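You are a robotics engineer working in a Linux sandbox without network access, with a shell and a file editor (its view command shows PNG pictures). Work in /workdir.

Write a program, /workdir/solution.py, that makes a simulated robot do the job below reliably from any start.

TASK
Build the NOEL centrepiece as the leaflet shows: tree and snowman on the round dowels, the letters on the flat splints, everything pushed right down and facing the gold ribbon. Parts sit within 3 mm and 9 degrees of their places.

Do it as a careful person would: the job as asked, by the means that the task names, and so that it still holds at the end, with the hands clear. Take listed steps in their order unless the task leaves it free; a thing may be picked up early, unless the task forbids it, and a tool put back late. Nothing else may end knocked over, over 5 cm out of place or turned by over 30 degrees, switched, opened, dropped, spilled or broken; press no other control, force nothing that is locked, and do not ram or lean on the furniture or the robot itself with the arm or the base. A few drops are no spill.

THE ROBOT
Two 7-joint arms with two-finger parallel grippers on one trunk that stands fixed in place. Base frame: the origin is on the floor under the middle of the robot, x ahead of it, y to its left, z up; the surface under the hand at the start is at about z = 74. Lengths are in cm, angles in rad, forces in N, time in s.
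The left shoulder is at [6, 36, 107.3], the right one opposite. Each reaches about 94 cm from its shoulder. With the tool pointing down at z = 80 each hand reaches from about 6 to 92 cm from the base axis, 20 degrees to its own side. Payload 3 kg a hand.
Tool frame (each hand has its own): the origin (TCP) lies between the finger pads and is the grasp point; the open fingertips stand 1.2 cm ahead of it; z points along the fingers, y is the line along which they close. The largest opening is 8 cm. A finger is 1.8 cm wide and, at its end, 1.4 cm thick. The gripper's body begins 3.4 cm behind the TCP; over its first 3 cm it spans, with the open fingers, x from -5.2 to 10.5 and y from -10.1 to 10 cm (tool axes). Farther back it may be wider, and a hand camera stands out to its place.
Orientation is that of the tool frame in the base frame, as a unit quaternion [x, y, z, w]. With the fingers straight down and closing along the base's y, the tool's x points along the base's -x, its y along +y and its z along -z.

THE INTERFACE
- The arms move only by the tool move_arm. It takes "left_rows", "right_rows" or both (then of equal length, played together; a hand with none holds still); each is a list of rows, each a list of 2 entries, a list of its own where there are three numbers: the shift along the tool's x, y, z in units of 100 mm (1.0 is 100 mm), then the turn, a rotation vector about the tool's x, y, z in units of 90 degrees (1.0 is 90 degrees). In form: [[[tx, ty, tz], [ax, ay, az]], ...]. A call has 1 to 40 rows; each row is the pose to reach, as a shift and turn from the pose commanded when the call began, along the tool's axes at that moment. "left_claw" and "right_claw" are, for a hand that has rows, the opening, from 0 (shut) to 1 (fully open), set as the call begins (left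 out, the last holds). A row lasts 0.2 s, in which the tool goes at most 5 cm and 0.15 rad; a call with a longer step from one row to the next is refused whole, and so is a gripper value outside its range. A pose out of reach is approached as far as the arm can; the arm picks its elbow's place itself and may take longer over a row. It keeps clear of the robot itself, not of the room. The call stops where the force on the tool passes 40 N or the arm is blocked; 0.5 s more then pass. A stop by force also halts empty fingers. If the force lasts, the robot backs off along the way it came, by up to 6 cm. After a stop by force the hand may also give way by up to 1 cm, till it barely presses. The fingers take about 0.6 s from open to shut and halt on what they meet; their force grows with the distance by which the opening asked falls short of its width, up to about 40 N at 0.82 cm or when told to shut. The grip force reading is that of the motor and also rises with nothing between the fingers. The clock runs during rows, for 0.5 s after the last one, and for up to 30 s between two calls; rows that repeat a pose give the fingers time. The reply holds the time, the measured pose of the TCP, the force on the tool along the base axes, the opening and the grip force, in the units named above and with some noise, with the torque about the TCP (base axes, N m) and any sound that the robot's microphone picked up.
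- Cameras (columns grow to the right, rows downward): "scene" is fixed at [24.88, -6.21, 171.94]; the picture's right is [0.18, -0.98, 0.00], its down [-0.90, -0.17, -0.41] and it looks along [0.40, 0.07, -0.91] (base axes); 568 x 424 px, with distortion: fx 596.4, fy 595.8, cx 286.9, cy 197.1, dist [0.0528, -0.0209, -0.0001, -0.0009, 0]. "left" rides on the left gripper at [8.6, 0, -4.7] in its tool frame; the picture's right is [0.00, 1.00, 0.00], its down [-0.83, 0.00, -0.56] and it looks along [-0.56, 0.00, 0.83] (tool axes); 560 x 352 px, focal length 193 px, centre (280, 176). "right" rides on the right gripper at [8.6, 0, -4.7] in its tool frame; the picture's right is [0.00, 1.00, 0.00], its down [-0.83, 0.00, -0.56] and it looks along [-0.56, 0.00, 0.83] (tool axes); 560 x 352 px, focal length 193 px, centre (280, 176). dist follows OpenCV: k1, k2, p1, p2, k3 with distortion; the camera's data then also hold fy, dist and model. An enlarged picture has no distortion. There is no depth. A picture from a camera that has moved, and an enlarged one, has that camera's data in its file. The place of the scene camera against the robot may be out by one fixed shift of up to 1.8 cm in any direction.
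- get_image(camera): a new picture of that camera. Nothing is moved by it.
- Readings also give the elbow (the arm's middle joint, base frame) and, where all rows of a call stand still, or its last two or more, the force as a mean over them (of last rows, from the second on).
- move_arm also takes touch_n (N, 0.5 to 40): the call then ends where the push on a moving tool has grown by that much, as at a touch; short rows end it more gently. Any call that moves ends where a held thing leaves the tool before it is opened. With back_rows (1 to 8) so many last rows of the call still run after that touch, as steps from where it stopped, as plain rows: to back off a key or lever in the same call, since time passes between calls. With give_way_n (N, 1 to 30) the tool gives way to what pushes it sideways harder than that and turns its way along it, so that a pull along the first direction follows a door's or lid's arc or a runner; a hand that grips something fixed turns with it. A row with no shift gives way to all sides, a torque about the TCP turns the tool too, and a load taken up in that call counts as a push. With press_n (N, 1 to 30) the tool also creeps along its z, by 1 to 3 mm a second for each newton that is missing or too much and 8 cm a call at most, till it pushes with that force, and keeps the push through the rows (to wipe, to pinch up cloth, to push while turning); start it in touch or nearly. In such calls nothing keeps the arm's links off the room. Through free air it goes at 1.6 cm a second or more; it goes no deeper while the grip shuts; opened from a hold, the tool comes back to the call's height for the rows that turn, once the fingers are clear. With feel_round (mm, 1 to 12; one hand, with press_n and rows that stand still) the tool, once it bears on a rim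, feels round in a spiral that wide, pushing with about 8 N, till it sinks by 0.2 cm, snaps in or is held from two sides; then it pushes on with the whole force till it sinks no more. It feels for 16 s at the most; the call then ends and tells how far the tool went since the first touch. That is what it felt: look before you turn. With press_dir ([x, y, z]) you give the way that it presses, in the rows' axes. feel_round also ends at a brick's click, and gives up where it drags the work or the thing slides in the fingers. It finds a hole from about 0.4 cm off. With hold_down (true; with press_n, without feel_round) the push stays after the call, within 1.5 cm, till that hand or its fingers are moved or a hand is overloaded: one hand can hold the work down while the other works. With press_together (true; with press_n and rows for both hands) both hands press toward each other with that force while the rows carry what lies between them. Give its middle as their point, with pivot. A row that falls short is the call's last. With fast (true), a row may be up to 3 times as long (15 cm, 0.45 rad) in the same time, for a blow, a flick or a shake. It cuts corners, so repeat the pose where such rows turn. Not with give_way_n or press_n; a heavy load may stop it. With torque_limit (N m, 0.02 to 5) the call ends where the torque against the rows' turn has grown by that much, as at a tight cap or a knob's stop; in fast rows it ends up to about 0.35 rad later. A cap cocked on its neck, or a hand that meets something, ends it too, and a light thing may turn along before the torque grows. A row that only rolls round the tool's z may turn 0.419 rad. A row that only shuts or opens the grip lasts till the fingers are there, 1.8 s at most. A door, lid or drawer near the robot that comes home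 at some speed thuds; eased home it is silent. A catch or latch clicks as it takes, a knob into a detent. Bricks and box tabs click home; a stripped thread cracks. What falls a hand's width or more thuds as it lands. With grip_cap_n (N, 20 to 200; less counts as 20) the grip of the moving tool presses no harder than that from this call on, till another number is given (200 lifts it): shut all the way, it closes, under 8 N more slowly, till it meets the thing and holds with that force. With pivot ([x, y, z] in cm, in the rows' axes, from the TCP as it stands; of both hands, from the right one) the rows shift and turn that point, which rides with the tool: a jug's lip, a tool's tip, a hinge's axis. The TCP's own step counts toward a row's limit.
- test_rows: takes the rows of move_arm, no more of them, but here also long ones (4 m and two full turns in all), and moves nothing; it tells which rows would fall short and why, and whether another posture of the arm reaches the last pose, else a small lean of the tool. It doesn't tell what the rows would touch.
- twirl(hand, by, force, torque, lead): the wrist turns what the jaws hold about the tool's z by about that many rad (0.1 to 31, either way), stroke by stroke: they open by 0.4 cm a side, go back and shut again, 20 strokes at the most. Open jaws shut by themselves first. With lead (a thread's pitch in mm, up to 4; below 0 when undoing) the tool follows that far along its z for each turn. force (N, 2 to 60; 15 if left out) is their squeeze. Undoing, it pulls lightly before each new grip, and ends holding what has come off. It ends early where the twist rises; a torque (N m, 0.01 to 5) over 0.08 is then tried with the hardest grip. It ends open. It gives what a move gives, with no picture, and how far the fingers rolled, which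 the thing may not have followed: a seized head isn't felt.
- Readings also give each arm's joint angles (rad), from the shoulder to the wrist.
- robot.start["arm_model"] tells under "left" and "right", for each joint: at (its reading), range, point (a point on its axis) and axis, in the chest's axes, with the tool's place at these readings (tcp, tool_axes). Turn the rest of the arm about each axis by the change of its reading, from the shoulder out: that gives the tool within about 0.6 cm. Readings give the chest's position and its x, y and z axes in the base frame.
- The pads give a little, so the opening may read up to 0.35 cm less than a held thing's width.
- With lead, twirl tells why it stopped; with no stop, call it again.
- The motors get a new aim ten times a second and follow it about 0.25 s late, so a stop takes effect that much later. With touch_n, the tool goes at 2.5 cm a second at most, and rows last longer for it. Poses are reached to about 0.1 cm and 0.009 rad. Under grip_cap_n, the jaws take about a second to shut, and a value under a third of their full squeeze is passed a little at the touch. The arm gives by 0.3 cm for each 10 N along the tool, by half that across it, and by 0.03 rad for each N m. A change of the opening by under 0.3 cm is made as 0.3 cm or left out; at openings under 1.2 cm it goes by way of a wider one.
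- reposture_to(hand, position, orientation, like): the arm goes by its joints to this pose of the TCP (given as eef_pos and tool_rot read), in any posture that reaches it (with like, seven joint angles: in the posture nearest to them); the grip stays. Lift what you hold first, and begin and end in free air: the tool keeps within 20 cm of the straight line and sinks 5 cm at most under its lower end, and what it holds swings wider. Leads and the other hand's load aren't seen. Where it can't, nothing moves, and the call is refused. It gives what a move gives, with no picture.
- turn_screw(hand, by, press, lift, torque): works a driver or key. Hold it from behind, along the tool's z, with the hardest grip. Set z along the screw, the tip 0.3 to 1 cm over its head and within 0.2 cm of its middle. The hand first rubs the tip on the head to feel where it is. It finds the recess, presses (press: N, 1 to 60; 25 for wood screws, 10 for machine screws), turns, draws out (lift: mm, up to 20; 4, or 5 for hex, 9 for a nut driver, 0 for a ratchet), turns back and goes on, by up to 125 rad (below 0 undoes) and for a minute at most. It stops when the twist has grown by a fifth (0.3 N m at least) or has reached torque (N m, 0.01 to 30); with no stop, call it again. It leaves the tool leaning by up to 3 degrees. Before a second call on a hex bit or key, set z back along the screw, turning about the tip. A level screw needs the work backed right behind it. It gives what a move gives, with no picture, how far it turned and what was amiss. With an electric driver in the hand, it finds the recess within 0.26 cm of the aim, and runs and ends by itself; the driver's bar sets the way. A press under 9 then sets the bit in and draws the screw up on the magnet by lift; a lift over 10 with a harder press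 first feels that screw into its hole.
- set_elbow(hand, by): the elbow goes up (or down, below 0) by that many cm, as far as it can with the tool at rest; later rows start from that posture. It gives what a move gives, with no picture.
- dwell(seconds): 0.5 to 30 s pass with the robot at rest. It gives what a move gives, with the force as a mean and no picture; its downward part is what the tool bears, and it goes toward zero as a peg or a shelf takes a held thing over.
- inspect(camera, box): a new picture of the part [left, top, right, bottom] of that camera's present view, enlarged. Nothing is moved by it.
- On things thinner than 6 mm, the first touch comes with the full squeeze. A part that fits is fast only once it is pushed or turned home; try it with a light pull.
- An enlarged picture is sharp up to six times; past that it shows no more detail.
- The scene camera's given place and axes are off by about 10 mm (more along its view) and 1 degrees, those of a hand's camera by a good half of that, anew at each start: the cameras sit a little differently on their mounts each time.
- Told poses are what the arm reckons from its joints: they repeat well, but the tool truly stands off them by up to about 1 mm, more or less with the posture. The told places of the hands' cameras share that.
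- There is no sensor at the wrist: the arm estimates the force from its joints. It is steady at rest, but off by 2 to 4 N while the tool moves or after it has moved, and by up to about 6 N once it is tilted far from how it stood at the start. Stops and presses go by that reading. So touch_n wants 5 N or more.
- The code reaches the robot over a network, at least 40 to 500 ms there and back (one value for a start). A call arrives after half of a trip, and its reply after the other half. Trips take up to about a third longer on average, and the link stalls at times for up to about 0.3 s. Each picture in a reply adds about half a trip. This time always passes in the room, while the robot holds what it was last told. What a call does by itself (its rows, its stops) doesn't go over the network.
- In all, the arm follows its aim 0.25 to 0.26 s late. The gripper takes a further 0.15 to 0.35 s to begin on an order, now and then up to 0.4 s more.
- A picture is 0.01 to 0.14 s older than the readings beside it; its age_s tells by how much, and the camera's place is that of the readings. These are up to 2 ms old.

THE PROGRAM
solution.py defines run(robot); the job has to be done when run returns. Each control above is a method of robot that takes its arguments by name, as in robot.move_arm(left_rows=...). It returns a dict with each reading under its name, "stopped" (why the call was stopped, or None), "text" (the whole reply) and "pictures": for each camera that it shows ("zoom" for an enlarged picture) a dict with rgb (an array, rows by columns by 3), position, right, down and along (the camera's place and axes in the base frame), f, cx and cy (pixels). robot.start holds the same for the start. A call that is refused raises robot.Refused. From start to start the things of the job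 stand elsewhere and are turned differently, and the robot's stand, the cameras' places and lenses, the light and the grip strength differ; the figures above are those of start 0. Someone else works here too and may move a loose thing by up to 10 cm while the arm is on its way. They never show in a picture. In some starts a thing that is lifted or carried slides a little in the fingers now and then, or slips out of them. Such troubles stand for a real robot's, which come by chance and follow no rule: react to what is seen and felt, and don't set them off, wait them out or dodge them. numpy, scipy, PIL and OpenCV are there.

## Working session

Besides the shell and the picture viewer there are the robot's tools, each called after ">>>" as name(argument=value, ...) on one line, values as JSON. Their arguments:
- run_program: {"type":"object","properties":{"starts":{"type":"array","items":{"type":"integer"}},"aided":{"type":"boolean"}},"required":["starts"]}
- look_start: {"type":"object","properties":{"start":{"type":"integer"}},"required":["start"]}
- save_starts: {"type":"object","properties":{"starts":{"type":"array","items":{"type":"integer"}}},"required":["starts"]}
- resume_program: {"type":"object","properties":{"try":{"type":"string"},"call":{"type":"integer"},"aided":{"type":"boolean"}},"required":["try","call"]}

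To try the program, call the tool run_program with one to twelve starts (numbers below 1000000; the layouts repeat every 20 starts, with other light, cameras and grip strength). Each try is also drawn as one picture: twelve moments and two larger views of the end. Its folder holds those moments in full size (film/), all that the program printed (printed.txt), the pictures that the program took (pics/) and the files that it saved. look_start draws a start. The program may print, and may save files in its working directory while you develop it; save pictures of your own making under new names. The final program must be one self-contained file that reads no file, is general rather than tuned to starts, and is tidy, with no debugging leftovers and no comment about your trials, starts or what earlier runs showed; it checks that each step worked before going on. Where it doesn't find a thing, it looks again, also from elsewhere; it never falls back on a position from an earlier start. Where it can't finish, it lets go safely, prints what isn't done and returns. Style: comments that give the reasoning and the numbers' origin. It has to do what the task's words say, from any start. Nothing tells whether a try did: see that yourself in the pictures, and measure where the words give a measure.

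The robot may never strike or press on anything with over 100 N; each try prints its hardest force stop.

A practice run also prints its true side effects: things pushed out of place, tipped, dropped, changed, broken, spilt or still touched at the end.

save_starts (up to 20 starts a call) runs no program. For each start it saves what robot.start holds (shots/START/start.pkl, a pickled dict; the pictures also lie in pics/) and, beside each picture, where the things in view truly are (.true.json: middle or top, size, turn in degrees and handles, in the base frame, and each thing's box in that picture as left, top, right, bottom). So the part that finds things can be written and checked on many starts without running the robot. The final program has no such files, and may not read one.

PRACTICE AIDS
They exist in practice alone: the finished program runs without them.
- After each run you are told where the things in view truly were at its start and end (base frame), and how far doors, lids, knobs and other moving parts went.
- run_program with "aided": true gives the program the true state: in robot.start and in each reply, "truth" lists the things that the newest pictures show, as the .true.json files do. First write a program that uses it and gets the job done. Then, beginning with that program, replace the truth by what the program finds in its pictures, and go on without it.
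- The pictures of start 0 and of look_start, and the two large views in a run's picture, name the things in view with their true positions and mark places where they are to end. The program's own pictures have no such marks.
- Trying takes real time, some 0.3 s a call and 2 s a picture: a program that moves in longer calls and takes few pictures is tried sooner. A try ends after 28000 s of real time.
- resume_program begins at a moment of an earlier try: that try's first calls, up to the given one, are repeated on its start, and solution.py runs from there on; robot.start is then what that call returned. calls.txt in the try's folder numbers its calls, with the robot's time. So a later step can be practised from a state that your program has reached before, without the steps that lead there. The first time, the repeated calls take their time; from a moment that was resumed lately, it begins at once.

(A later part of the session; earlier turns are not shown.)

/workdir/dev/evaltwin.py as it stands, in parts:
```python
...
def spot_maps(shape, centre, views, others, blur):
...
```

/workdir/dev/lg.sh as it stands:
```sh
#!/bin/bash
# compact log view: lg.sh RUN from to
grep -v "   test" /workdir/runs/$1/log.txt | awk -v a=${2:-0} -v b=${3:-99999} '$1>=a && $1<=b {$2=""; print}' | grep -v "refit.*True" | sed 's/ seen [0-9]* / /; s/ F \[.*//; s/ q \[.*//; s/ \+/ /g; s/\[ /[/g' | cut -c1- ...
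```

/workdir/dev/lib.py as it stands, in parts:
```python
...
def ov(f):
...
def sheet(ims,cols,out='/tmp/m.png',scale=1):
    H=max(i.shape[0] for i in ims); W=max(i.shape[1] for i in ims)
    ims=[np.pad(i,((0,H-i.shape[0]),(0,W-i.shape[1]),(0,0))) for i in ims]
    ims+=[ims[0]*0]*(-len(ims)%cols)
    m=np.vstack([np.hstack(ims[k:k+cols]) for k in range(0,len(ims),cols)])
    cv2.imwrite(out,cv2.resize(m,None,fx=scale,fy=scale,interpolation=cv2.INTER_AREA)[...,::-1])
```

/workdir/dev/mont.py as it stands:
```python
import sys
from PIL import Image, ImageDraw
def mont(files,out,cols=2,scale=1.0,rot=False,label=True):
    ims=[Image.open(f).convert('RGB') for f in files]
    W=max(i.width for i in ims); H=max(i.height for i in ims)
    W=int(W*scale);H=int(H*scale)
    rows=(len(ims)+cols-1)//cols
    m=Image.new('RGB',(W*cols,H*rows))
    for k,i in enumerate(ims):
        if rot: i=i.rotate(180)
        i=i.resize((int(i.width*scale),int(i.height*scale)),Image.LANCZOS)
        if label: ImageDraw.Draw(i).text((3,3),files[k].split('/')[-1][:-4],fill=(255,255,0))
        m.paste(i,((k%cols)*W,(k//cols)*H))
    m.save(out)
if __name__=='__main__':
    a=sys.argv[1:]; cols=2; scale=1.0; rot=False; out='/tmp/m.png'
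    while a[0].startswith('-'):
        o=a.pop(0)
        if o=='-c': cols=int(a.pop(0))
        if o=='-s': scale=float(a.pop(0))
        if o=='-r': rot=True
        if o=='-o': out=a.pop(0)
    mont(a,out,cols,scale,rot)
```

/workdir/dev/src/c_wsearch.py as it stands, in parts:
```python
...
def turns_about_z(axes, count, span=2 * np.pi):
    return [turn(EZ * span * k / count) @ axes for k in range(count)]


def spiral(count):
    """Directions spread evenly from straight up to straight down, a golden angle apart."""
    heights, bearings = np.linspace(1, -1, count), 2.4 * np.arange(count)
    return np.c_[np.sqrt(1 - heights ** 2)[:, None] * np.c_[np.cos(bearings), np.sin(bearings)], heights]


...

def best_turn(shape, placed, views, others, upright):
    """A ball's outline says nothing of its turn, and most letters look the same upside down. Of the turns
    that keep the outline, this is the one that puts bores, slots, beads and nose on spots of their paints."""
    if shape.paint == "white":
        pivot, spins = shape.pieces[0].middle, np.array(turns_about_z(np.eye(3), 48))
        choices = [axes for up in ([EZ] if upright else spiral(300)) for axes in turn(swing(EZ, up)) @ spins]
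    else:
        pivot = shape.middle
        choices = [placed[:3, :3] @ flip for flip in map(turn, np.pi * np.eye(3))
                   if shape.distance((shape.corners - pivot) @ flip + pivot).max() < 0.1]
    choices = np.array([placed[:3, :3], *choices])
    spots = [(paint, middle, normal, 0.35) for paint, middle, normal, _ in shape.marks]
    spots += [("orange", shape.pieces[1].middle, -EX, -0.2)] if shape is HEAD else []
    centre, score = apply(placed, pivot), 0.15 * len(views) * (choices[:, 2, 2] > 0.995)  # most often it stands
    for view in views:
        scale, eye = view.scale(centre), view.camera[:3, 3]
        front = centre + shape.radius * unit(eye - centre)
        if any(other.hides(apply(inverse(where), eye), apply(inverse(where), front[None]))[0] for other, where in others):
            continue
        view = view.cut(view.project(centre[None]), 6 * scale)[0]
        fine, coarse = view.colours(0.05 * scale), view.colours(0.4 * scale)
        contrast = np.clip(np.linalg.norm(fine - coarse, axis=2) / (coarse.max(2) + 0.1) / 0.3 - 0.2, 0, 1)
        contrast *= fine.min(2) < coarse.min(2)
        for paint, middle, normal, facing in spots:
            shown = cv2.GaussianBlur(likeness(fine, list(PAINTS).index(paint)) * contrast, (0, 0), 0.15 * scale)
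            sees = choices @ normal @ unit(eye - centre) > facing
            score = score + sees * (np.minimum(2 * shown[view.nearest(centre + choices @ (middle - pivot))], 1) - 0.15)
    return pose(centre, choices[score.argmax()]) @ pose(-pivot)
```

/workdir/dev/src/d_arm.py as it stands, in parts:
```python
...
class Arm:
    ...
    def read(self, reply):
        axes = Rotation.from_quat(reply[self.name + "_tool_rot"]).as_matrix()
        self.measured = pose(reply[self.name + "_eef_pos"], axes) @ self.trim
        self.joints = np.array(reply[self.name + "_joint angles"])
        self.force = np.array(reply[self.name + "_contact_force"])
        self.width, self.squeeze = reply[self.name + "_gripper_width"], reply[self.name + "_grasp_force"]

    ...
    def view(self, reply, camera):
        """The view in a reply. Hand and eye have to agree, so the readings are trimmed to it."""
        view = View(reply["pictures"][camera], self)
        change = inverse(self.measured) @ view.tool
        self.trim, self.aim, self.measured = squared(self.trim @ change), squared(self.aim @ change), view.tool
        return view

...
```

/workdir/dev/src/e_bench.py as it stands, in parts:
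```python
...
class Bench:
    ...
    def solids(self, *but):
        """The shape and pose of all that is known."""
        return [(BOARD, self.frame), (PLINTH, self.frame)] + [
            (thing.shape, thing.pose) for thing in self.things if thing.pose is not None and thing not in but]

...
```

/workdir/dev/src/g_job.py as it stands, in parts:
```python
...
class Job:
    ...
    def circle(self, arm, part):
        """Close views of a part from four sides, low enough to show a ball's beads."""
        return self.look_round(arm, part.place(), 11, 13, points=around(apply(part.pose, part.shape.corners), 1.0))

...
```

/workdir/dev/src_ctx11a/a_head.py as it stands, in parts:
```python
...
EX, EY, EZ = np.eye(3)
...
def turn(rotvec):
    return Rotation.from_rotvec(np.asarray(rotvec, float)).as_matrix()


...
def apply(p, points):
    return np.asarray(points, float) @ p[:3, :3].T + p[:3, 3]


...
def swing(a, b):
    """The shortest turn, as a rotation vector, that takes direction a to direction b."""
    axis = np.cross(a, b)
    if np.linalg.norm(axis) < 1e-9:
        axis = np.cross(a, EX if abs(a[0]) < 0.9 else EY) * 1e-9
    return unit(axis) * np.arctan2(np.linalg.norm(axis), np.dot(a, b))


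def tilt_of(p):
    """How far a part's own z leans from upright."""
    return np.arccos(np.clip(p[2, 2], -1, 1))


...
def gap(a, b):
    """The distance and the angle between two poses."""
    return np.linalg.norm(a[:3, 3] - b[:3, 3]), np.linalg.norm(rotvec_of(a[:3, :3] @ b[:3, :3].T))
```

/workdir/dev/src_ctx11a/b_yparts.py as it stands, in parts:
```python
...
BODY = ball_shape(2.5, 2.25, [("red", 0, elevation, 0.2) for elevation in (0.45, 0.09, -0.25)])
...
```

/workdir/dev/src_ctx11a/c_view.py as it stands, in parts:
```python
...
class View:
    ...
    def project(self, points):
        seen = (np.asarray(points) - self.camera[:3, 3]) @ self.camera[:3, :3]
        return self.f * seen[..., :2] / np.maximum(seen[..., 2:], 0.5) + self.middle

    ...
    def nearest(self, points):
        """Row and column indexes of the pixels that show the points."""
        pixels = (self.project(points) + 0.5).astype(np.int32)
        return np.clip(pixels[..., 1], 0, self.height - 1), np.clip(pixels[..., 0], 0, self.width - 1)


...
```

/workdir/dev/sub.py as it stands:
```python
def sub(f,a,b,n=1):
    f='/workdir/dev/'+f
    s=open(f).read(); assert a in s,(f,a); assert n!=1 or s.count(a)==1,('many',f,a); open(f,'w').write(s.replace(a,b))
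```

```bash
cd /workdir/dev; cat ../runs/050_start66/printed.txt; ./lg.sh 050_start66 | awk '/BUILD 15 /{f=1} f' | cut -c1-200 | head -120
```

```text
the N test drop
>> the N True steps 5 time 458
the L test drop
GAVE UP the L
>> the L False steps 11 time 735
the O test drop
>> the O True steps 3 time 182
the E test drop
>> the E True steps 5 time 400
Not done: the L
1148 == BUILD 15 the L
1151 PICK the L right cost 1.35 w 1.6 open 3.0 at [0. 1.4 5.2] from [51.8 -30.2 77.9] yaw 87 to [42.2 -19.1 77.6] yaw 180 lean [-0. -12.] rise 0.00
1167 close 1.45 True 1.47 1.4
1168 hand w 1.47 N 1.4 rel [-0.04 -0.07 0.03] [0. 0.2 0.1] [167] sc 0.96 n 1 z 80.36
1171 hand w 1.47 N 1.2 rel [-0.03 -0.08 0.03] [0. 0.2 0.1] [168] sc 0.98 n 1 z 83.32
1175 DROPPED at [45.85 -21.76 90.29]
1175 MISHAP step test drop
1209 find: missing [] found [('the L', [51.7, -26.1, 76.6], 75)] cpu 12
1223 study the L (array([51.7, -26.1, 76.7]), 'up', array([0.92, 0.27, 0.27]), 'yaw 16') [170] sc 0.93 d [0.02 -0.02 0.05] r [0.1 -0. 0. ] n5
1223 DRAG the L [51.7 -26.1 76.66]
1229 dragged to [53.25 -25.69 80.13]
1255 find: missing [] found [('the L', [51.2, -26.1, 76.6], 75)] cpu 12
1267 study the L (array([51.1, -26.1, 76.6]), 'up', array([0.8 , 0.53, 0.26]), 'yaw 34') [173] sc 0.96 d [-0.02 -0.01 0.04] r [-0.1 -0.1 0.1] n5
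1268 PICK the O right cost 0.48 w 2.0 open 3.4 at [0. 0. 5.6] from [43.6 -28.9 77.9] yaw 34 to [41.8 -31. 74.8] yaw 45 lean [0. -0.] rise 0.00
1285 close 1.85 True 1.99 8.5
1286 hand w 1.99 N 8.5 rel [0.07 0.02 -0.01] [0.1 0.4 0.1] [176] sc 1.00 n 1 z 80.74
1289 hand w 1.99 N 6.9 rel [0.06 0.02 0. ] [0.2 0.4 0.3] [177] sc 1.00 n 1 z 83.69
1294 hand w 1.99 N 7.8 rel [0.06 0.02 -0. ] [0.2 0.4 0.2] [178] sc 1.00 n 1 z 82.31
1296 let go w 1.99 8.0
1312 study the L (array([51.2, -26.1, 76.6]), 'up', array([0.8 , 0.53, 0.26]), 'yaw 34') [179] sc 0.96 d [0.01 0. 0.01] r [0. -0. -0.1] n5
1313 PICK the O right cost 0.46 w 2.0 open 3.4 at [0. 0. 5.6] from [41.8 -31. 77.9] yaw 45 to [41.8 -31. 74.8] yaw 45 lean [0. -0.] rise 0.00
1331 close 1.85 True 1.99 5.7
1332 hand w 1.99 N 5.7 rel [0.01 0.02 0.05] [0.2 0. 0.2] [182] sc 1.00 n 1 z 80.79
1335 hand w 1.99 N 6.0 rel [-0. 0.03 0.06] [0.2 -0.1 0. ] [183] sc 1.00 n 1 z 83.79
1340 hand w 1.99 N 6.0 rel [0.01 0.02 0.06] [0.2 -0.1 0.1] [184] sc 0.99 n 1 z 82.28
1342 let go w 1.99 5.9
1358 study the L (array([51.2, -26.1, 76.6]), 'up', array([0.8 , 0.53, 0.26]), 'yaw 34') [185] sc 0.96 d [0.01 -0.01 0.01] r [-0. -0. -0.] n5
1359 PICK the O right cost 0.46 w 2.0 open 3.4 at [0. 0. 5.6] from [41.8 -31. 77.9] yaw 45 to [41.8 -31. 74.8] yaw 45 lean [0. -0.] rise 0.00
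1375 close 1.85 True 1.99 6.2
1376 hand w 1.99 N 6.2 rel [-0.06 0.02 -0. ] [0.1 0.3 0.2] [188] sc 0.99 n 1 z 80.74
1379 hand w 1.99 N 6.4 rel [-0.07 0.02 0.02] [0.1 0.2 0.1] [189] sc 1.00 n 1 z 83.78
1384 hand w 1.97 N 5.5 rel [-0.07 0.02 0.03] [0.1 0.3 0.1] [190] sc 0.99 n 1 z 82.27
1386 let go w 1.91 2.8
1402 study the L (array([51.2, -26.1, 76.6]), 'up', array([0.8 , 0.53, 0.26]), 'yaw 34') [191] sc 0.96 d [-0. -0. -0.01] r [0. -0. -0.] n5
1405 untwist right [-0.12 -0.63 -0.29 2.26 -0.17 1.5 -0.34]
1406 PICK the O right cost 0.46 w 2.0 open 3.4 at [0. 0. 5.6] from [41.8 -31. 77.9] yaw 45 to [41.8 -31. 74.8] yaw 45 lean [0. -0.] rise 0.00
1422 close 1.85 True 1.91 4.2
1423 hand w 1.91 N 4.2 rel [-0.04 0.02 -0.01] [0.2 0.1 0.2] [194] sc 1.00 n 1 z 80.74
1426 hand w 1.97 N 7.0 rel [-0.05 0.02 -0. ] [0.2 0. 0.1] [195] sc 1.00 n 1 z 83.70
1431 hand w 1.97 N 7.1 rel [-0.05 0.02 0. ] [0.2 0. 0.2] [196] sc 1.00 n 1 z 82.22
1433 let go w 1.99 7.5
1449 study the L (array([51.2, -26.1, 76.6]), 'up', array([0.8 , 0.53, 0.26]), 'yaw 34') [197] sc 0.96 d [0. 0.01 -0.01] r [0. 0. 0.] n5
1450 PICK the O right cost 0.46 w 2.0 open 3.4 at [0. 0. 5.6] from [41.8 -31. 77.9] yaw 45 to [41.8 -31. 74.8] yaw 45 lean [0. -0.] rise 0.00
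1467 close 1.85 True 1.99 6.3
1468 hand w 1.99 N 6.3 rel [0.01 0.02 0.01] [0.1 0.5 0.1] [200] sc 1.00 n 1 z 80.76
1471 hand w 1.99 N 6.3 rel [0. 0.03 0.03] [0.1 0.3 0. ] [201] sc 1.00 n 1 z 83.75
1476 hand w 1.99 N 6.7 rel [0.01 0.02 0.03] [0.1 0.3 0.1] [202] sc 1.00 n 1 z 82.28
1478 let go w 1.97 5.2
1494 study the L (array([51.2, -26.1, 76.6]), 'up', array([0.8 , 0.53, 0.26]), 'yaw 34') [203] sc 0.96 d [-0.01 -0.01 -0. ] r [-0. -0. -0.] n5
1495 PICK the O right cost 0.46 w 2.0 open 3.4 at [0. 0. 5.6] from [41.8 -31. 77.9] yaw 45 to [41.8 -31. 74.8] yaw 45 lean [0. -0.] rise 0.00
1513 close 1.85 True 1.89 3.2
1514 hand w 1.89 N 3.2 rel [0. 0.02 0.03] [0.3 0.2 0.2] [206] sc 1.00 n 1 z 80.79
1517 hand w 1.87 N 2.4 rel [0. 0.02 0.13] [0.3 -0. 0.2] [207] sc 1.00 n 1 z 83.73
1522 hand w 1.97 N 6.3 rel [0. 0.02 0.22] [0.1 0.1 0.2] [208] sc 0.99 n 1 z 82.30
1524 let go w 1.97 6.4
1540 study the L (array([51.2, -26.1, 76.7]), 'up', array([0.8 , 0.53, 0.26]), 'yaw 33') [209] sc 0.96 d [0.01 -0.01 0.02] r [0. -0. -0.] n5
1543 untwist right [-0.12 -0.63 -0.29 2.26 -0.17 1.5 -0.34]
1544 PICK the O right cost 0.46 w 2.0 open 3.4 at [0. 0. 5.6] from [41.8 -31. 77.9] yaw 45 to [41.8 -31. 74.8] yaw 45 lean [0. -0.] rise 0.00
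1560 close 1.85 True 1.99 6.1
1561 hand w 1.99 N 6.1 rel [0.04 0.02 0.04] [0.1 0.4 0.1] [212] sc 0.99 n 1 z 80.78
1564 hand w 1.99 N 6.1 rel [0.03 0.02 0.06] [0.1 0.2 0.1] [213] sc 1.00 n 1 z 83.82
1569 hand w 1.99 N 6.1 rel [0.03 0.02 0.05] [0.1 0.4 0.2] [214] sc 1.00 n 1 z 82.19
1571 let go w 1.97 5.5
1587 study the L (array([51.2, -26.1, 76.6]), 'up', array([0.8 , 0.53, 0.26]), 'yaw 34') [215] sc 0.96 d [-0.02 0.02 -0.01] r [0. 0. 0.] n5
1588 PICK the O right cost 0.46 w 2.0 open 3.4 at [0. 0. 5.6] from [41.8 -31. 77.9] yaw 45 to [41.8 -31. 74.8] yaw 45 lean [0. -0.] rise 0.00
1606 close 1.85 True 1.91 2.7
1607 hand w 1.91 N 2.7 rel [-0.02 0.02 0.03] [0.3 0.4 0.2] [218] sc 0.99 n 1 z 80.79
1610 hand w 1.93 N 3.1 rel [-0.04 0.02 0.07] [-0. 0.3 0.1] [219] sc 1.00 n 1 z 83.72
1615 hand w 1.93 N 3.0 rel [-0.03 0.02 0.17] [0.4 0.5 0.1] [220] sc 1.00 n 1 z 82.25
1617 let go w 1.97 4.9
1621 GAVE UP the L
1621 == BUILD 16 the O
1622 PICK the O right cost 0.96 w 2.0 open 3.4 at [0. 0.8 5.6] from [41.8 -31. 77.9] yaw 45 to [42.2 -7.4 77.6] yaw 90 lean [0. -0.] rise 0.00
1638 close 1.85 True 1.93 4.3
1639 hand w 1.93 N 4.3 rel [-0.06 0.03 0.07] [0.1 -0.2 -0. ] [223] sc 1.00 n 1 z 80.81
1642 hand w 1.89 N 2.4 rel [-0.08 0.03 0.13] [0.5 -0.1 -0. ] [224] sc 0.99 n 1 z 83.75
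1644 STOP ['heard: thud'] [41.29, -27.66, 90.62] [-1.9, -0.1, 0.1]
1646 DROPPED at [41.29 -27.59 90.67]
1646 MISHAP step test drop
1680 find: missing [] found [('the O', [41.8, -30.9, 77.9], 0)] cpu 12
1692 study the O (array([41.8, -30.9, 78. ]), 'up', array([0., 0., 1.]), 'yaw 135') [226] sc 0.96 d [-0.01 -0.01 0.05] r [-0. -0. 0.1] n5
1693 PICK the O right cost 0.97 w 2.0 open 3.4 at [0. 0.8 5.6] from [41.8 -30.9 78. ] yaw 45 to [42.2 -7.4 77.6] yaw 90 lean [0. -0.] rise 0.00
1710 close 1.85 True 1.91 6.2
1711 hand w 1.91 N 6.2 rel [0.1 0.03 0.06] [0.1 1.1 -0. ] [229] sc 0.98 n 1 z 80.82
1714 hand w 1.93 N 6.9 rel [0.08 0.03 0.12] [0.1 1.3 -0. ] [230] sc 0.99 n 1 z 83.76
1723 sight [0.1 -0.03 0.05] [231] sc 0.85 d [0.07 -0.12 -0.03] r [-0.2 0. 0.1] n1
1725 STOP row 4 (right hand): the held thing left the tool [] [42.17, -8.3, 96.18] [-0.5, 0.8, -0.8]
1727 hand w 1.89 N 5.5 rel [0.11 0.03 0.23] [0. 2.8 -0. ] [232] sc 0.98 n 1 z 96.25
1728 STOP row 2 (right hand): the held thing left the tool [] [42.22, -8.29, 93.88] [0.2, 0.1, 0.1]
1729 STOP row 8 (right hand): the held thing left the tool [] [42.24, -8.23, 86.07] [-1.6, -1.0, 1.2]
1731 hand w 1.87 N 4.3 rel [0.21 0.02 0.25] [0. 3. 0.1] [233] sc 0.95 n 1 z 86.15
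1734 STOP row 2 (right hand): the held thing left the tool [] [42.22, -8.1, 85.21] [-0.4, -0.5, 0.4]
1735 STOP row 5 (right hand): the held thing left the tool [] [42.29, -8.14, 84.8] [-1.5, 1.8, 1.1]
1737 hand w 1.85 N 3.1 rel [0.19 0.02 0.75] [0.3 3.1 0.2] [234] sc 0.99 n 4 z 84.41
1737 sink 0.55 True foot [-0.01 0.02 -0.5 ]
1740 hand w 1.87 N 4.4 rel [0.2 0.03 0.46] [0.1 2. -0. ] [235] sc 0.99 n 3 z 83.83
1740 sink 1.1 True foot [-0.03 0.11 -0.06]
1740 let go w 1.87 4.4
1753 examine the O (array([0.12, 0.02, -0.02]), 'yaw 179.9 tilt 0.2') [236] sc 0.95 seen 88
1753 == BUILD 17 the E
1756 untwist right [-0.12 -0.64 -0.29 2.26 -0.17 1.49 -0.34]
1759 PICK the E right cost 1.46 w 2.0 open 3.4 at [0. 0. 5.6] from [35.7 -38.5 77.9] yaw -91 to [37.8 -39. 74.8] yaw -0 lean [0. 24.] rise 0.00
1775 close 1.85 True 1.87 1.0
1776 hand w 1.87 N 1.0 rel [-0.04 0.02 -0.03] [0.1 0.1 0.1] [239] sc 0.98 n 1 z 80.72
1779 hand w 1.87 N 1.5 rel [-0.06 0.02 0.04] [0.1 0.1 0. ] [240] sc 0.95 n 1 z 83.68
1784 hand w 1.87 N 1.7 rel [-0.07 0.02 0.06] [0.1 0.2 -0. ] [241] sc 0.91 n 1 z 82.21
1786 let go w 1.87 1.0
1802 study the E (array([37.8, -39. , 78. ]), 'up', array([0., 0., 1.]), 'yaw -90') [242] sc 0.98 d [-0.06 -0.04 0.03] r [-0. 0.1 -0.3] n5
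1803 PICK the E right cost 0.88 w 2.0 open 3.4 at [0. 0. 5.6] from [37.8 -39. 78. ] yaw -0 to [42.2 -13.4 77.6] yaw 90 lean [-12. 0.] rise 0.00
1819 close 1.85 True 1.95 4.7
1820 hand w 1.95 N 4.7 rel [-0.04 0.03 0.05] [0.1 0.3 0. ] [245] sc 0.98 n 1 z 80.79
1823 hand w 1.95 N 4.2 rel [-0.04 0.03 0.05] [0.1 0.3 0. ] [246] sc 0.95 n 1 z 83.80
1825 STOP ['heard: thud'] [40.41, -23.73, 90.66] [-1.4, -0.9, 1.8]
1827 DROPPED at [40.41 -23.69 90.71]
1827 MISHAP step test drop
1861 find: missing [] found [('the E', [42.2, -25.0, 78.7], 41)] cpu 138
1875 study the E (array([42.2, -25. , 78.8]), 'up', array([0.43, 0.5 , 0.76]), 'yaw -29') [248] sc 0.95 d [-0. -0. 0.03] r [-0. -0.1 0.1] n5
1876 PICK the E right cost 1.03 w 2.0 open 3.4 at [0. -1.2 2.8] from [42.2 -25. 78.8] yaw 56 to [40.8 -26.5 76.4] yaw 56 lean [33. -13.] rise 0.00
1884 STOP row 4 (right hand): the held thing left the tool [] [41.59, -26.09, 79.47] [0.0, 5.0, -1.1]
1889 close 1.40 True 1.47 2.6
```

```bash
cd /workdir/dev; ./lg.sh 050_start66 | awk '/BUILD 14 /{f=1} /BUILD 15 /{f=0} f' | cut -c1-200; ls ../runs/050_start66/film ../runs/050_start66/ov | tr '\n' ' ' | cut -c1-600; python3 mont.py -c 1 ../runs/050_start66/ov/170_*.jpg ../runs/050_start66/ov/173_*.jpg
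```

```text
868 == BUILD 14 the N
871 untwist left [-0.12 -0.64 -0.28 2.26 -0.17 1.5 -0.34]
872 PICK the N right cost 2.06 w 2.0 open 3.4 at [0. 0. 5.6] from [53. -41.4 77.9] yaw -102 to [42.2 0.7 77.6] yaw 90 lean [-24. 0.] rise 0.00
888 close 1.85 True 1.87 2.6
889 hand w 1.87 N 2.6 rel [-0.05 0.02 -0.02] [0. -0.3 0.1] [133] sc 0.98 n 1 z 80.69
892 hand w 1.87 N 2.4 rel [-0.06 0.02 0.01] [-0. -0.4 -0. ] [134] sc 0.99 n 1 z 83.65
893 STOP row 1 (right hand): the held thing left the tool [] [52.53, -43.32, 84.95] [-2.7, 2.7, -0.3]
895 STOP ['heard: thud'] [44.38, -8.55, 96.15] [-0.9, -0.9, 0.0]
897 DROPPED at [44.36 -8.54 96.22]
897 MISHAP step test drop
931 find: missing [] found [('the N', [47.7, -12.7, 80.6], 138)] cpu 62
945 study the N (array([47.7, -12.7, 80.6]), 'up', array([-0.41, 0.54, -0.74]), 'yaw 128') [136] sc 0.96 d [-0. -0.02 0.05] r [0.1 0.1 0.1] n5
946 PICK the N right cost 3.19 w 5.1 open 6.5 at [-0.6 -1.8 1.1] from [47.7 -12.7 80.6] yaw 128 to [47.5 -15.4 82.9] yaw 128 lean [-14. -11.] rise 0.00
960 close 4.25 True 4.28 1.7
961 hand w 4.28 N 1.7 rel [-0.02 -0.26 0.07] [-0. -1.4 -0. ] [139] sc 1.00 n 1 z 82.72
964 hand w 4.26 N 1.8 rel [-0.04 -0.26 0.08] [-0. -1.5 0.1] [140] sc 0.90 n 1 z 91.10
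967 hand w 4.26 N 1.3 rel [-0.04 -0.26 0.08] [0. -1.4 0.1] [141] sc 0.88 n 1 z 106.04
971 hand w 4.26 N 1.8 rel [-0.03 -0.26 0.08] [0. -1.4 0.1] [142] sc 0.90 n 1 z 105.18
972 PRESENT the N left cost 0.78 w 2.0 open 3.2 at [0. 0. 5.6] from [47.6 -12.6 80.6] yaw -90 to [42.2 0.7 77.6] yaw -90 lean [-24. 0.] rise 0.00 giver z [0.01 0.8 -0.6 ] taker z [
980 close 1.50 True 1.68 7.6
981 STOP row 1 (left hand): the held thing left the tool [] [54.07, 0.08, 105.12] [-1.7, 6.7, -2.2]
983 withdraw right [(1.55, 2.5, array([0. , -1.5, 0.5])), (5.67, 0.0, array([-1.7, 6.6, -2.1]))]
990 hand w 1.57 N 2.6 rel [-0. 0.04 0.33] [0.1 4.7 0.3] [143] sc 0.96 n 1 z 106.01
990 PUT AWAY
996 hand w 1.55 N 2.8 rel [-0. 0.03 0.46] [0. 5.2 0.5] [144] sc 0.96 n 1 z 82.51
998 let go w 1.62 4.5
1016 study the N (array([59.7, -2.3, 78. ]), 'up', array([-0., -0., -1.]), 'yaw 36') [145] sc 0.94 d [-0.22 -0.32 0.03] r [-0.1 -0. 0.5] n5
1019 untwist right [-0.12 -0.63 -0.28 2.26 -0.17 1.49 -0.34]
1020 PICK the N right cost 0.48 w 2.0 open 3.4 at [0. 0.4 1.6] from [59.7 -2.3 78. ] yaw 45 to [58.4 -3.6 81.1] yaw 45 lean [-0. 0.] rise 0.00
1033 close 1.40 True 1.45 3.9
1034 hand w 1.45 N 3.9 rel [-0.08 0.02 0.08] [0.1 -0. -0.2] [148] sc 0.99 n 1 z 79.85
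1037 hand w 1.45 N 3.8 rel [-0.06 0.02 0.09] [0.2 0.3 -0.1] [149] sc 1.00 n 1 z 84.45
1040 hand w 1.45 N 3.8 rel [-0.1 0.02 0.11] [0.1 0.5 -0.1] [150] sc 0.98 n 1 z 106.00
1044 hand w 1.45 N 4.1 rel [-0.11 0.02 0.13] [0. 1.4 -0.1] [151] sc 0.98 n 1 z 104.97
1045 PRESENT the N left cost 0.78 w 2.0 open 3.2 at [0. 0. 5.6] from [59.6 -2.3 77.9] yaw -90 to [42.2 0.7 77.6] yaw -90 lean [-24. 0.] rise 0.00 giver z [0.01 1. -0.01] taker z [0
1048 STOP row 1 (right hand): the held thing left the tool [] [54.37, 4.79, 104.76] [0.4, -1.1, 1.8]
1053 close 1.01 True 1.2 7.8
1056 withdraw right [(1.2, 7.7, array([0.1, -0.9, 1.4])), (2.56, 0.1, array([-0.9, 10.8, -3.2]))]
1063 hand w 1.2 N 7.9 rel [0.1 0.04 -0.07] [0.2 2.9 0.3] [152] sc 0.96 n 1 z 105.94
1063 PUT AWAY
1069 hand w 1.2 N 7.5 rel [0.1 0.05 -0.08] [0.4 2.9 0.4] [153] sc 0.96 n 1 z 82.13
1071 let go w 1.2 8.1
1087 study the N (array([60. , 2.6, 77.9]), 'up', array([0., 0., 1.]), 'yaw 1') [154] sc 0.97 d [0.13 -0.36 -0.04] r [0. -0.1 0.6] n5
1088 PICK the N left cost 1.49 w 2.0 open 3.4 at [0. 0. 5.6] from [60. 2.6 77.9] yaw -89 to [42.2 0.7 77.6] yaw -90 lean [-24. 0.] rise 0.00
1104 close 1.85 True 1.87 2.7
1105 hand w 1.87 N 2.7 rel [-0.07 0.04 -0.04] [0.3 2.7 0.3] [157] sc 0.95 n 1 z 80.72
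1108 hand w 1.87 N 3.2 rel [-0.06 0.04 0.01] [0.1 2.9 0.1] [158] sc 0.96 n 1 z 83.68
1110 STOP row 7 (left hand): the held thing left the tool [] [51.25, 2.32, 97.4] [1.5, -0.8, -0.5]
1118 sight [0.16 -0.09 0.03] [159] sc 0.90 d [0.14 -0.16 -0. ] r [0. -0.1 0.1] n1
1121 hand w 1.95 N 6.9 rel [-0.02 0.04 0.13] [0.1 3.6 0.1] [160] sc 0.94 n 1 z 88.53
1123 hand w 1.97 N 8.1 rel [-0.02 0.04 0.14] [0.2 3.7 0.2] [161] sc 0.93 n 1 z 85.96
1126 STOP row 10 (left hand): the held thing left the tool [] [42.32, 0.78, 84.28] [2.4, -1.0, -1.4]
1128 hand w 1.93 N 5.6 rel [-0.04 0.04 0.17] [0.2 3.8 0.2] [162] sc 0.99 n 3 z 84.18
1128 sink 0.55 True foot [-0.01 0.09 -0.03]
1129 STOP row 4 (left hand): the held thing left the tool [] [42.41, 0.84, 83.58] [-0.3, -0.8, 0.6]
1131 STOP row 1 (left hand): the held thing left the tool [] [42.41, 0.85, 83.59] [0.3, -0.7, -0.8]
1133 hand w 1.85 N 1.5 rel [-0.03 0.04 0.14] [0.2 3.7 -0.1] [163] sc 1.00 n 3 z 83.57
1133 sink 1.1 True foot [0.04 0.09 0.06]
1133 let go w 1.85 1.5
1148 examine the N (array([0.18, -0.06, -0.02]), 'yaw 0.3 tilt 0.1') [164] sc 0.98 seen 100
../runs/050_start66/film: 00_0s.png 01_54s.png 02_159s.png 03_247s.png 04_478s.png 05_729s.png 06_1000s.png 07_1236s.png 08_1694s.png 09_2085s.png 10_2718s.png 11_2940s.png  ../runs/050_start66/ov: 001_refit_tree_dowel.jpg 001_refit_tree_dowel.pkl 002_refit_tree_dowel.jpg 002_refit_tree_dowel.pkl 003_hand_tree_dowel.jpg 003_hand_tree_dowel.pkl 004_hand_tree_dowel.jpg 004_hand_tree_dowel.pkl 005_hand_tree_dowel.jpg 005_hand_tree_dowel.pkl 006_hand_tree_dowel.jpg 006_hand_tree_dowel.pkl 007_hand_tree_dowel.jpg 007_hand_tree_dowel.pkl 008_hand_tree_dowel.jpg 008_hand_tree_dowel.pkl 009_exam_tree_
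```

View /tmp/m.png

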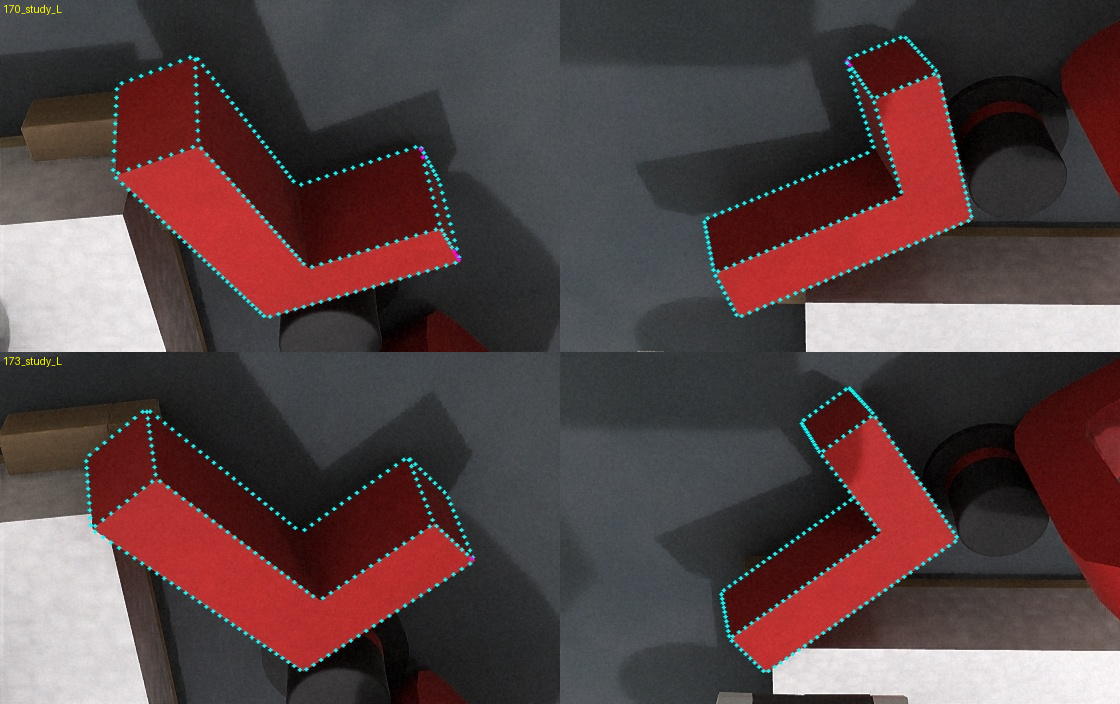

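View /workdir/runs/050_start66/film.png

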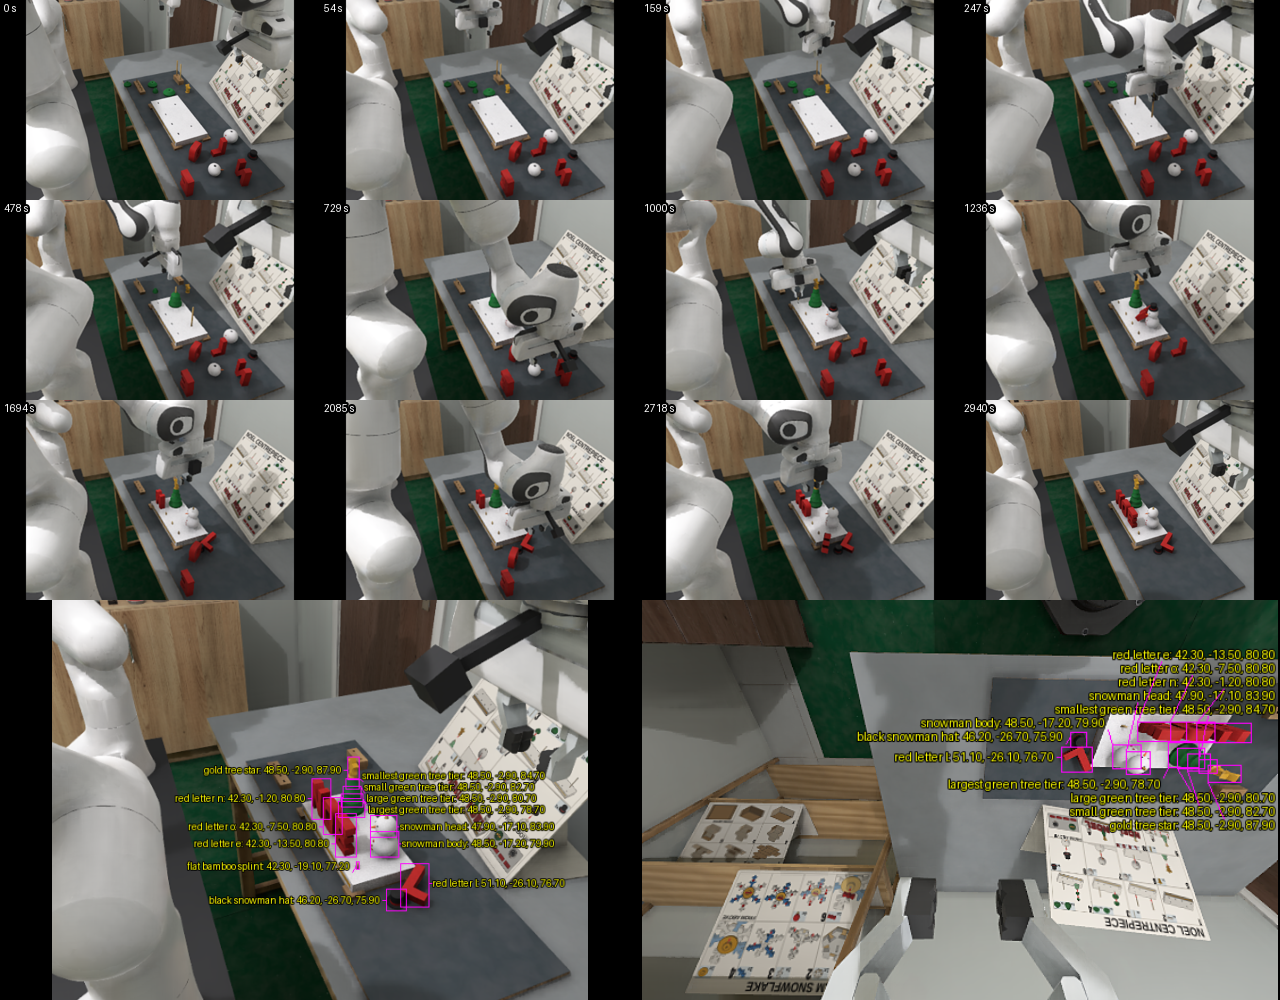

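```bash
cd /workdir/dev; cat > t1.py <<'EOF'
exec(open('/workdir/dev/evaltwin.py').read().split("small=")[0])
ims=[]
for f in ('049_start61/ov/081_study_head','050_start70/ov/098_study_head','049_start57/ov/079_study_head'):
    d=ov('/workdir/runs/'+f+'.pkl'); b=d['bench']; part=d['part']; placed=d['X']; shape=part.shape
    centre=apply(placed,shape.pieces[0].middle)
    maps=spot_maps(shape,centre,d['views'],b.solids(part),0.15)
    for v,e,m in maps:
        im=np.ascontiguousarray(v.rgb.copy())
        for paint,middle,normal,_ in shape.marks:
            if placed[:3,:3]@normal@e>0.35:
                p=v.project(apply(placed,middle)); cv2.circle(im,(int(p[0]),int(p[1])),2,(0,255,0),-1); print(f[:12],paint,'%.2f'%(2*m[paint][v.nearest(apply(placed,middle))]),end='; ')
        print()
        ims.append(cv2.resize(im,(280,280)))
sheet(ims,4)
EOF
python3 t1.py; grep -n "PAINTS" -A14 src/a_head.py src/b_shape.py | head -60
```

```text
049_start61/ dark 1.57; 
049_start61/ dark 1.56; 
049_start61/ dark 1.38; 049_start61/ black 0.56; 
049_start61/ dark 1.58; 049_start61/ black 0.84; 049_start61/ black 0.59; 
050_start70/ dark 1.68; 
050_start70/ dark 1.60; 050_start70/ black 0.62; 
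050_start70/ dark 1.39; 050_start70/ black 0.74; 050_start70/ black 0.78; 
050_start70/ dark 1.66; 050_start70/ black 0.55; 
049_start57/ dark 1.68; 
049_start57/ dark 1.60; 049_start57/ black 0.67; 
049_start57/ dark 1.53; 049_start57/ black 0.80; 049_start57/ black 0.85; 
049_start57/ dark 1.65; 049_start57/ black 0.74; 
src/b_shape.py:4:PAINTS = {
src/b_shape.py-5-    "red": ((0.6, -0.5, 0.08), (9, 0.6, 9)),
src/b_shape.py-6-    "green": ((-9, -9, 0.08), (-0.4, -0.2, 9)),
src/b_shape.py-7-    "gold": ((0.0, -9, 0.12), (0.6, -0.5, 9)),
src/b_shape.py-8-    "orange": ((0.35, -9, 0.3), (1.2, -0.2, 9)),
src/b_shape.py-9-    "wood": ((0.05, -0.9, 0.12), (0.5, -0.15, 9)),
src/b_shape.py-10-    "cream": ((0.0, -0.4, 0.4), (0.2, -0.08, 9)),
src/b_shape.py-11-    "white": ((-0.12, -0.2, 0.35), (0.14, 0.12, 9)),
src/b_shape.py-12-    "black": ((-0.12, -0.2, 0), (0.25, 0.12, 0.36)),
src/b_shape.py-13-    "dark": ((-9, -9, 0), (9, 9, 0.55)),
src/b_shape.py-14-}
src/b_shape.py:15:PAINT_BOXES = np.array(list(PAINTS.values()), np.float32)
src/b_shape.py-16-
src/b_shape.py-17-
src/b_shape.py-18-def box(low, high):
src/b_shape.py-19-    return np.array(list(itertools.product(*zip(low, high))), float)
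src/b_shape.py-20-
src/b_shape.py-21-
src/b_shape.py-22-def lathe(profile, facets=32):
src/b_shape.py-23-    """Corner points of a solid turned about z, from its (radius, height) pairs."""
src/b_shape.py-24-    angles = np.arange(facets) * 2 * np.pi / facets
src/b_shape.py-25-    return np.array([(r * np.cos(a), r * np.sin(a), z) for r, z in profile for a in angles])
src/b_shape.py-26-
src/b_shape.py-27-
src/b_shape.py-28-def prism(outline, thickness):
src/b_shape.py-29-    """Corner points of a plate that faces -x, from its outline as a reader sees it (right, up)."""
--
src/b_shape.py:118:        self.paints = np.array([list(PAINTS).index(paint) for paint in paints])
src/b_shape.py-119-        self.sharp = np.sum(self.first * self.second, 1) < np.cos(0.6)
src/b_shape.py-120-        # Sight is tested just off the surface; a hole's rim lies under its chamfer.
src/b_shape.py-121-        self.lifted = self.points + np.where(self.marked[:, None], 0.2, 0.015) * (self.first + self.second) / 2
src/b_shape.py-122-
src/b_shape.py-123-    def set_on(self, spot, axes):
src/b_shape.py-124-        """The pose with these axes that has its middle over a spot and its lowest corner level with it."""
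src/b_shape.py-125-        return pose(spot - (*(axes @ self.middle)[:2], (self.corners @ axes[2]).min()), axes)
src/b_shape.py-126-
src/b_shape.py-127-    def distance(self, points):
src/b_shape.py-128-        return np.min([piece.distance(points) for piece in self.pieces], 0)
src/b_shape.py-129-
src/b_shape.py-130-    def holds(self, points):
src/b_shape.py-131-        """Whether any of the points lies well inside: a quarter of the way to a piece's middle."""
src/b_shape.py-132-        return any(piece.distance(points).min() < piece.distance(piece.middle) / 4 for piece in self.pieces)
```

View /tmp/m.png

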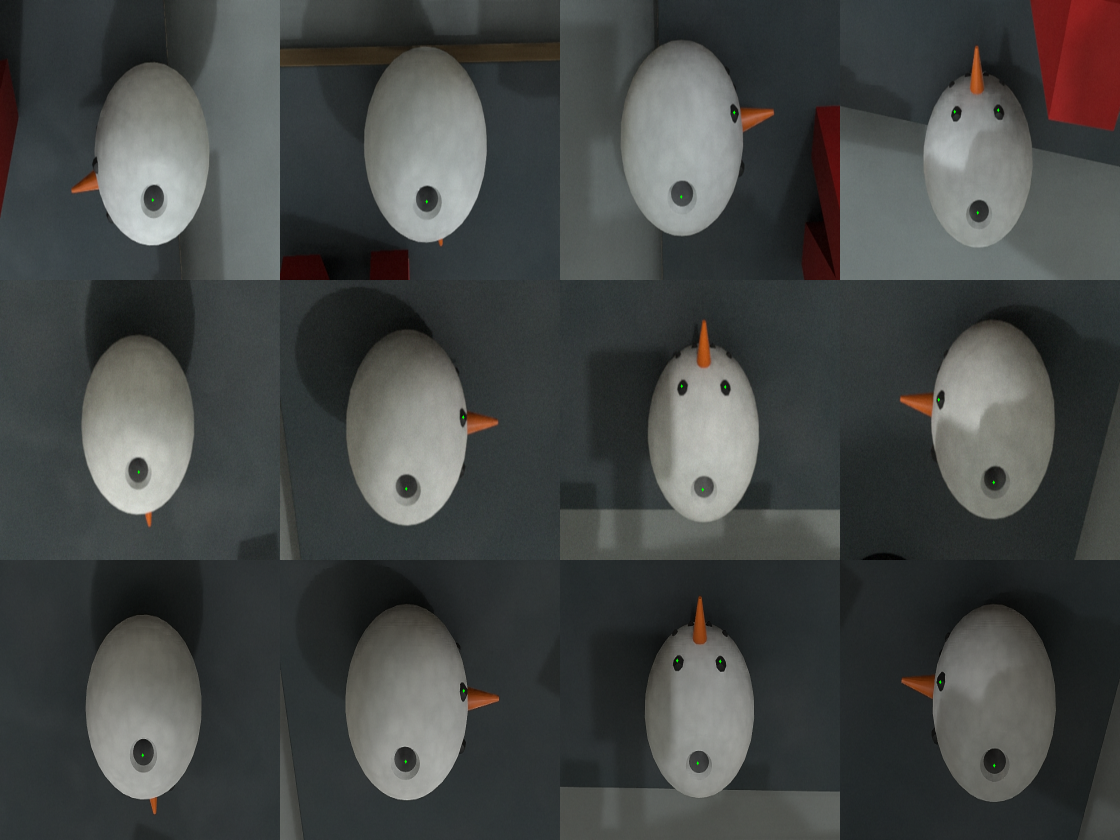

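```bash
cd /workdir/dev; cp -r src src_ctx12a; cat > e.py <<'EOF'
from sub import sub
sub('src/c_wsearch.py','def best_turn(shape, placed, views, others, upright):','def best_turn(shape, placed, views, others, threaded):')
sub('src/c_wsearch.py','''        pivot, spins = shape.pieces[0].middle, np.array(turns_about_z(np.eye(3), 48))
        choices = [axes for up in ([EZ] if upright else spiral(300)) for axes in turn(swing(EZ, up)) @ spins]
''','''        # Steps of 0.09 rad: upside down, the body has its buttons just 0.2 rad from where they belong.
        pivot, spins = shape.pieces[0].middle, np.array(turns_about_z(np.eye(3), 72))
        choices = np.vstack([turn(swing(EZ, up)) @ spins for up in spiral(2 if threaded else 1600)])
''')
sub('src/c_wsearch.py','''    choices = np.array([placed[:3, :3], *choices])
''','''    choices = np.vstack([placed[None, :3, :3], np.reshape(choices, (-1, 3, 3))])
''')
sub('src/c_wsearch.py','''    centre, score = apply(placed, pivot), 0.15 * len(views) * (choices[:, 2, 2] > 0.995)  # most often it stands
''','''    centre, ups = apply(placed, pivot), choices[:, 2, 2]
    score = 0.15 * len(views) * ((np.abs(ups) if shape is BODY else ups) > 0.995)  # most often it stands
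''')
sub('src/c_wsearch.py','np.minimum(2 * shown[view.nearest(centre + choices @ (middle - pivot))], 1) - 0.15','np.minimum(2 * shown[view.nearest(centre + choices @ (middle - pivot))], CAP) - 0.15')
EOF
python3 e.py; grep -n "def swing" -A8 src/a_head.py; cat > t1.py <<'EOF'
exec(open('/workdir/dev/lib.py').read())
import time
files=[f for r in sys.argv[2:] for k in sys.argv[1].split(',') for f in sorted(glob.glob(f'/workdir/runs/{r}*/ov/*{k}*.pkl'))]
for f in files:
    d=ov(f); b=d['bench']; part=d['part']; views=d['views']; placed=d['X']; shape=part.shape
    if len(views)<3: continue
    out=[]; worst=0
    for CAP in (1,1.5,9):
        t=time.time()
        P=best_turn(shape,placed,views,b.solids(part),'exam' in f); a=np.degrees(gap(P,placed)[1]); worst=max(worst,a)
        out.append('%4.0f (tilt %3.0f)'%(a,np.degrees(tilt_of(P))))
    if worst>8 or tilt_of(placed)>.1: print(f[14:], len(views), 'tilt %3.0f'%np.degrees(tilt_of(placed)), ' | '.join(out), '%.1fs'%(time.time()-t), flush=True)
print(len(files))
EOF
python3 t1.py study_body,exam_body 050 049 048 047 046 045 044 > /tmp/a.txt 2>&1 &
python3 t1.py study_head,exam_head 050 049 048 047 046 045 044 > /tmp/b.txt 2>&1; wait; cat /tmp/a.txt /tmp/b.txt
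```

```text
65:def swing(a, b):
66-    """The shortest turn, as a rotation vector, that takes direction a to direction b."""
67-    axis = np.cross(a, b)
68-    if np.linalg.norm(axis) < 1e-9:
69-        axis = np.cross(a, EX if abs(a[0]) < 0.9 else EY) * 1e-9
70-    return unit(axis) * np.arctan2(np.linalg.norm(axis), np.dot(a, b))
71-
72-
73-def tilt_of(p):
050_start70/ov/071_study_body.pkl 4 tilt  64    0 (tilt  64) |    0 (tilt  64) |    0 (tilt  64) 2.3s
050_start70/ov/074_study_body.pkl 4 tilt  65    0 (tilt  65) |    0 (tilt  65) |    0 (tilt  65) 1.8s
050_start70/ov/077_study_body.pkl 4 tilt  65    4 (tilt  68) |    4 (tilt  68) |    0 (tilt  65) 1.8s
050_start70/ov/080_study_body.pkl 4 tilt  62    0 (tilt  62) |    0 (tilt  62) |    0 (tilt  62) 1.5s
050_start70/ov/086_study_body.pkl 4 tilt  39    0 (tilt  39) |    0 (tilt  39) |    0 (tilt  39) 1.7s
050_start71/ov/095_study_body.pkl 4 tilt 136  178 (tilt  41) |  178 (tilt  41) |  178 (tilt  41) 2.2s
050_start71/ov/110_study_body.pkl 4 tilt 141  178 (tilt  42) |    0 (tilt 141) |    0 (tilt 141) 1.5s
050_start71/ov/116_study_body.pkl 4 tilt  38  177 (tilt 138) |  177 (tilt 138) |  177 (tilt 138) 1.5s
050_start71/ov/125_exam_body.pkl 7 tilt   6  180 (tilt 180) |    0 (tilt   6) |  180 (tilt 180) 0.8s
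123
050_start71/ov/132_study_head.pkl 4 tilt 128    6 (tilt 129) |    6 (tilt 129) |    6 (tilt 129) 2.1s
050_start71/ov/141_study_head.pkl 4 tilt  98  177 (tilt  84) |    0 (tilt  98) |    0 (tilt  98) 1.7s
050_start71/ov/145_study_head.pkl 4 tilt  92   12 (tilt  84) |   12 (tilt  84) |   12 (tilt  84) 2.1s
050_start71/ov/148_study_head.pkl 4 tilt  92    8 (tilt  88) |    8 (tilt  88) |    8 (tilt  88) 2.2s
050_start71/ov/151_study_head.pkl 4 tilt 115  174 (tilt  58) |  174 (tilt  58) |   14 (tilt 119) 2.0s
050_start71/ov/154_study_head.pkl 4 tilt 114   11 (tilt 119) |   11 (tilt 119) |   11 (tilt 119) 1.6s
049_start64/ov/204_study_head.pkl 4 tilt  78   12 (tilt  78) |    0 (tilt  78) |    0 (tilt  78) 1.3s
049_start64/ov/207_study_head.pkl 4 tilt  79  176 (tilt  99) |  179 (tilt 103) |   24 (tilt  84) 1.3s
049_start64/ov/210_study_head.pkl 4 tilt  79    4 (tilt  81) |  179 (tilt 103) |  179 (tilt 103) 1.3s
049_start64/ov/213_study_head.pkl 4 tilt  80  174 (tilt 103) |  179 (tilt  99) |  179 (tilt  99) 1.3s
049_start64/ov/216_study_head.pkl 4 tilt  80   10 (tilt  78) |  176 (tilt  99) |  176 (tilt  99) 1.2s
049_start64/ov/219_study_head.pkl 4 tilt  81    3 (tilt  81) |  177 (tilt  99) |  177 (tilt  99) 1.5s
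049_start64/ov/222_study_head.pkl 4 tilt  80  176 (tilt  99) |  179 (tilt 103) |  179 (tilt 103) 1.3s
049_start64/ov/225_study_head.pkl 4 tilt  79  180 (tilt 103) |  180 (tilt 103) |  180 (tilt 103) 1.4s
049_start64/ov/228_study_head.pkl 4 tilt 101    9 (tilt 104) |    9 (tilt 104) |    9 (tilt 104) 1.1s
049_start64/ov/230_study_head.pkl 4 tilt 101    9 (tilt 104) |    9 (tilt 104) |    9 (tilt 104) 1.4s
044_start34/ov/049_study_head.pkl 4 tilt  92    5 (tilt  92) |    0 (tilt  92) |    0 (tilt  92) 1.5s
044_start34/ov/055_study_head.pkl 4 tilt  91    6 (tilt  85) |    1 (tilt  92) |    1 (tilt  92) 1.2s
044_start34/ov/056_study_head.pkl 4 tilt  90    5 (tilt  85) |    2 (tilt  92) |    2 (tilt  92) 1.0s
044_start34/ov/057_study_head.pkl 4 tilt  90    2 (tilt  92) |    2 (tilt  92) |    2 (tilt  92) 1.2s
044_start34/ov/058_study_head.pkl 4 tilt  90    5 (tilt  85) |    2 (tilt  92) |    2 (tilt  92) 1.4s
044_start34/ov/059_study_head.pkl 4 tilt  90    2 (tilt  92) |    2 (tilt  92) |    2 (tilt  92) 1.2s
044_start34/ov/060_study_head.pkl 4 tilt  90    2 (tilt  92) |    2 (tilt  92) |    2 (tilt  92) 1.2s
044_start34/ov/061_study_head.pkl 4 tilt  90    5 (tilt  85) |    2 (tilt  92) |    2 (tilt  92) 1.1s
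044_start34/ov/062_study_head.pkl 4 tilt  90    5 (tilt  85) |    2 (tilt  92) |    2 (tilt  92) 1.2s
130
```

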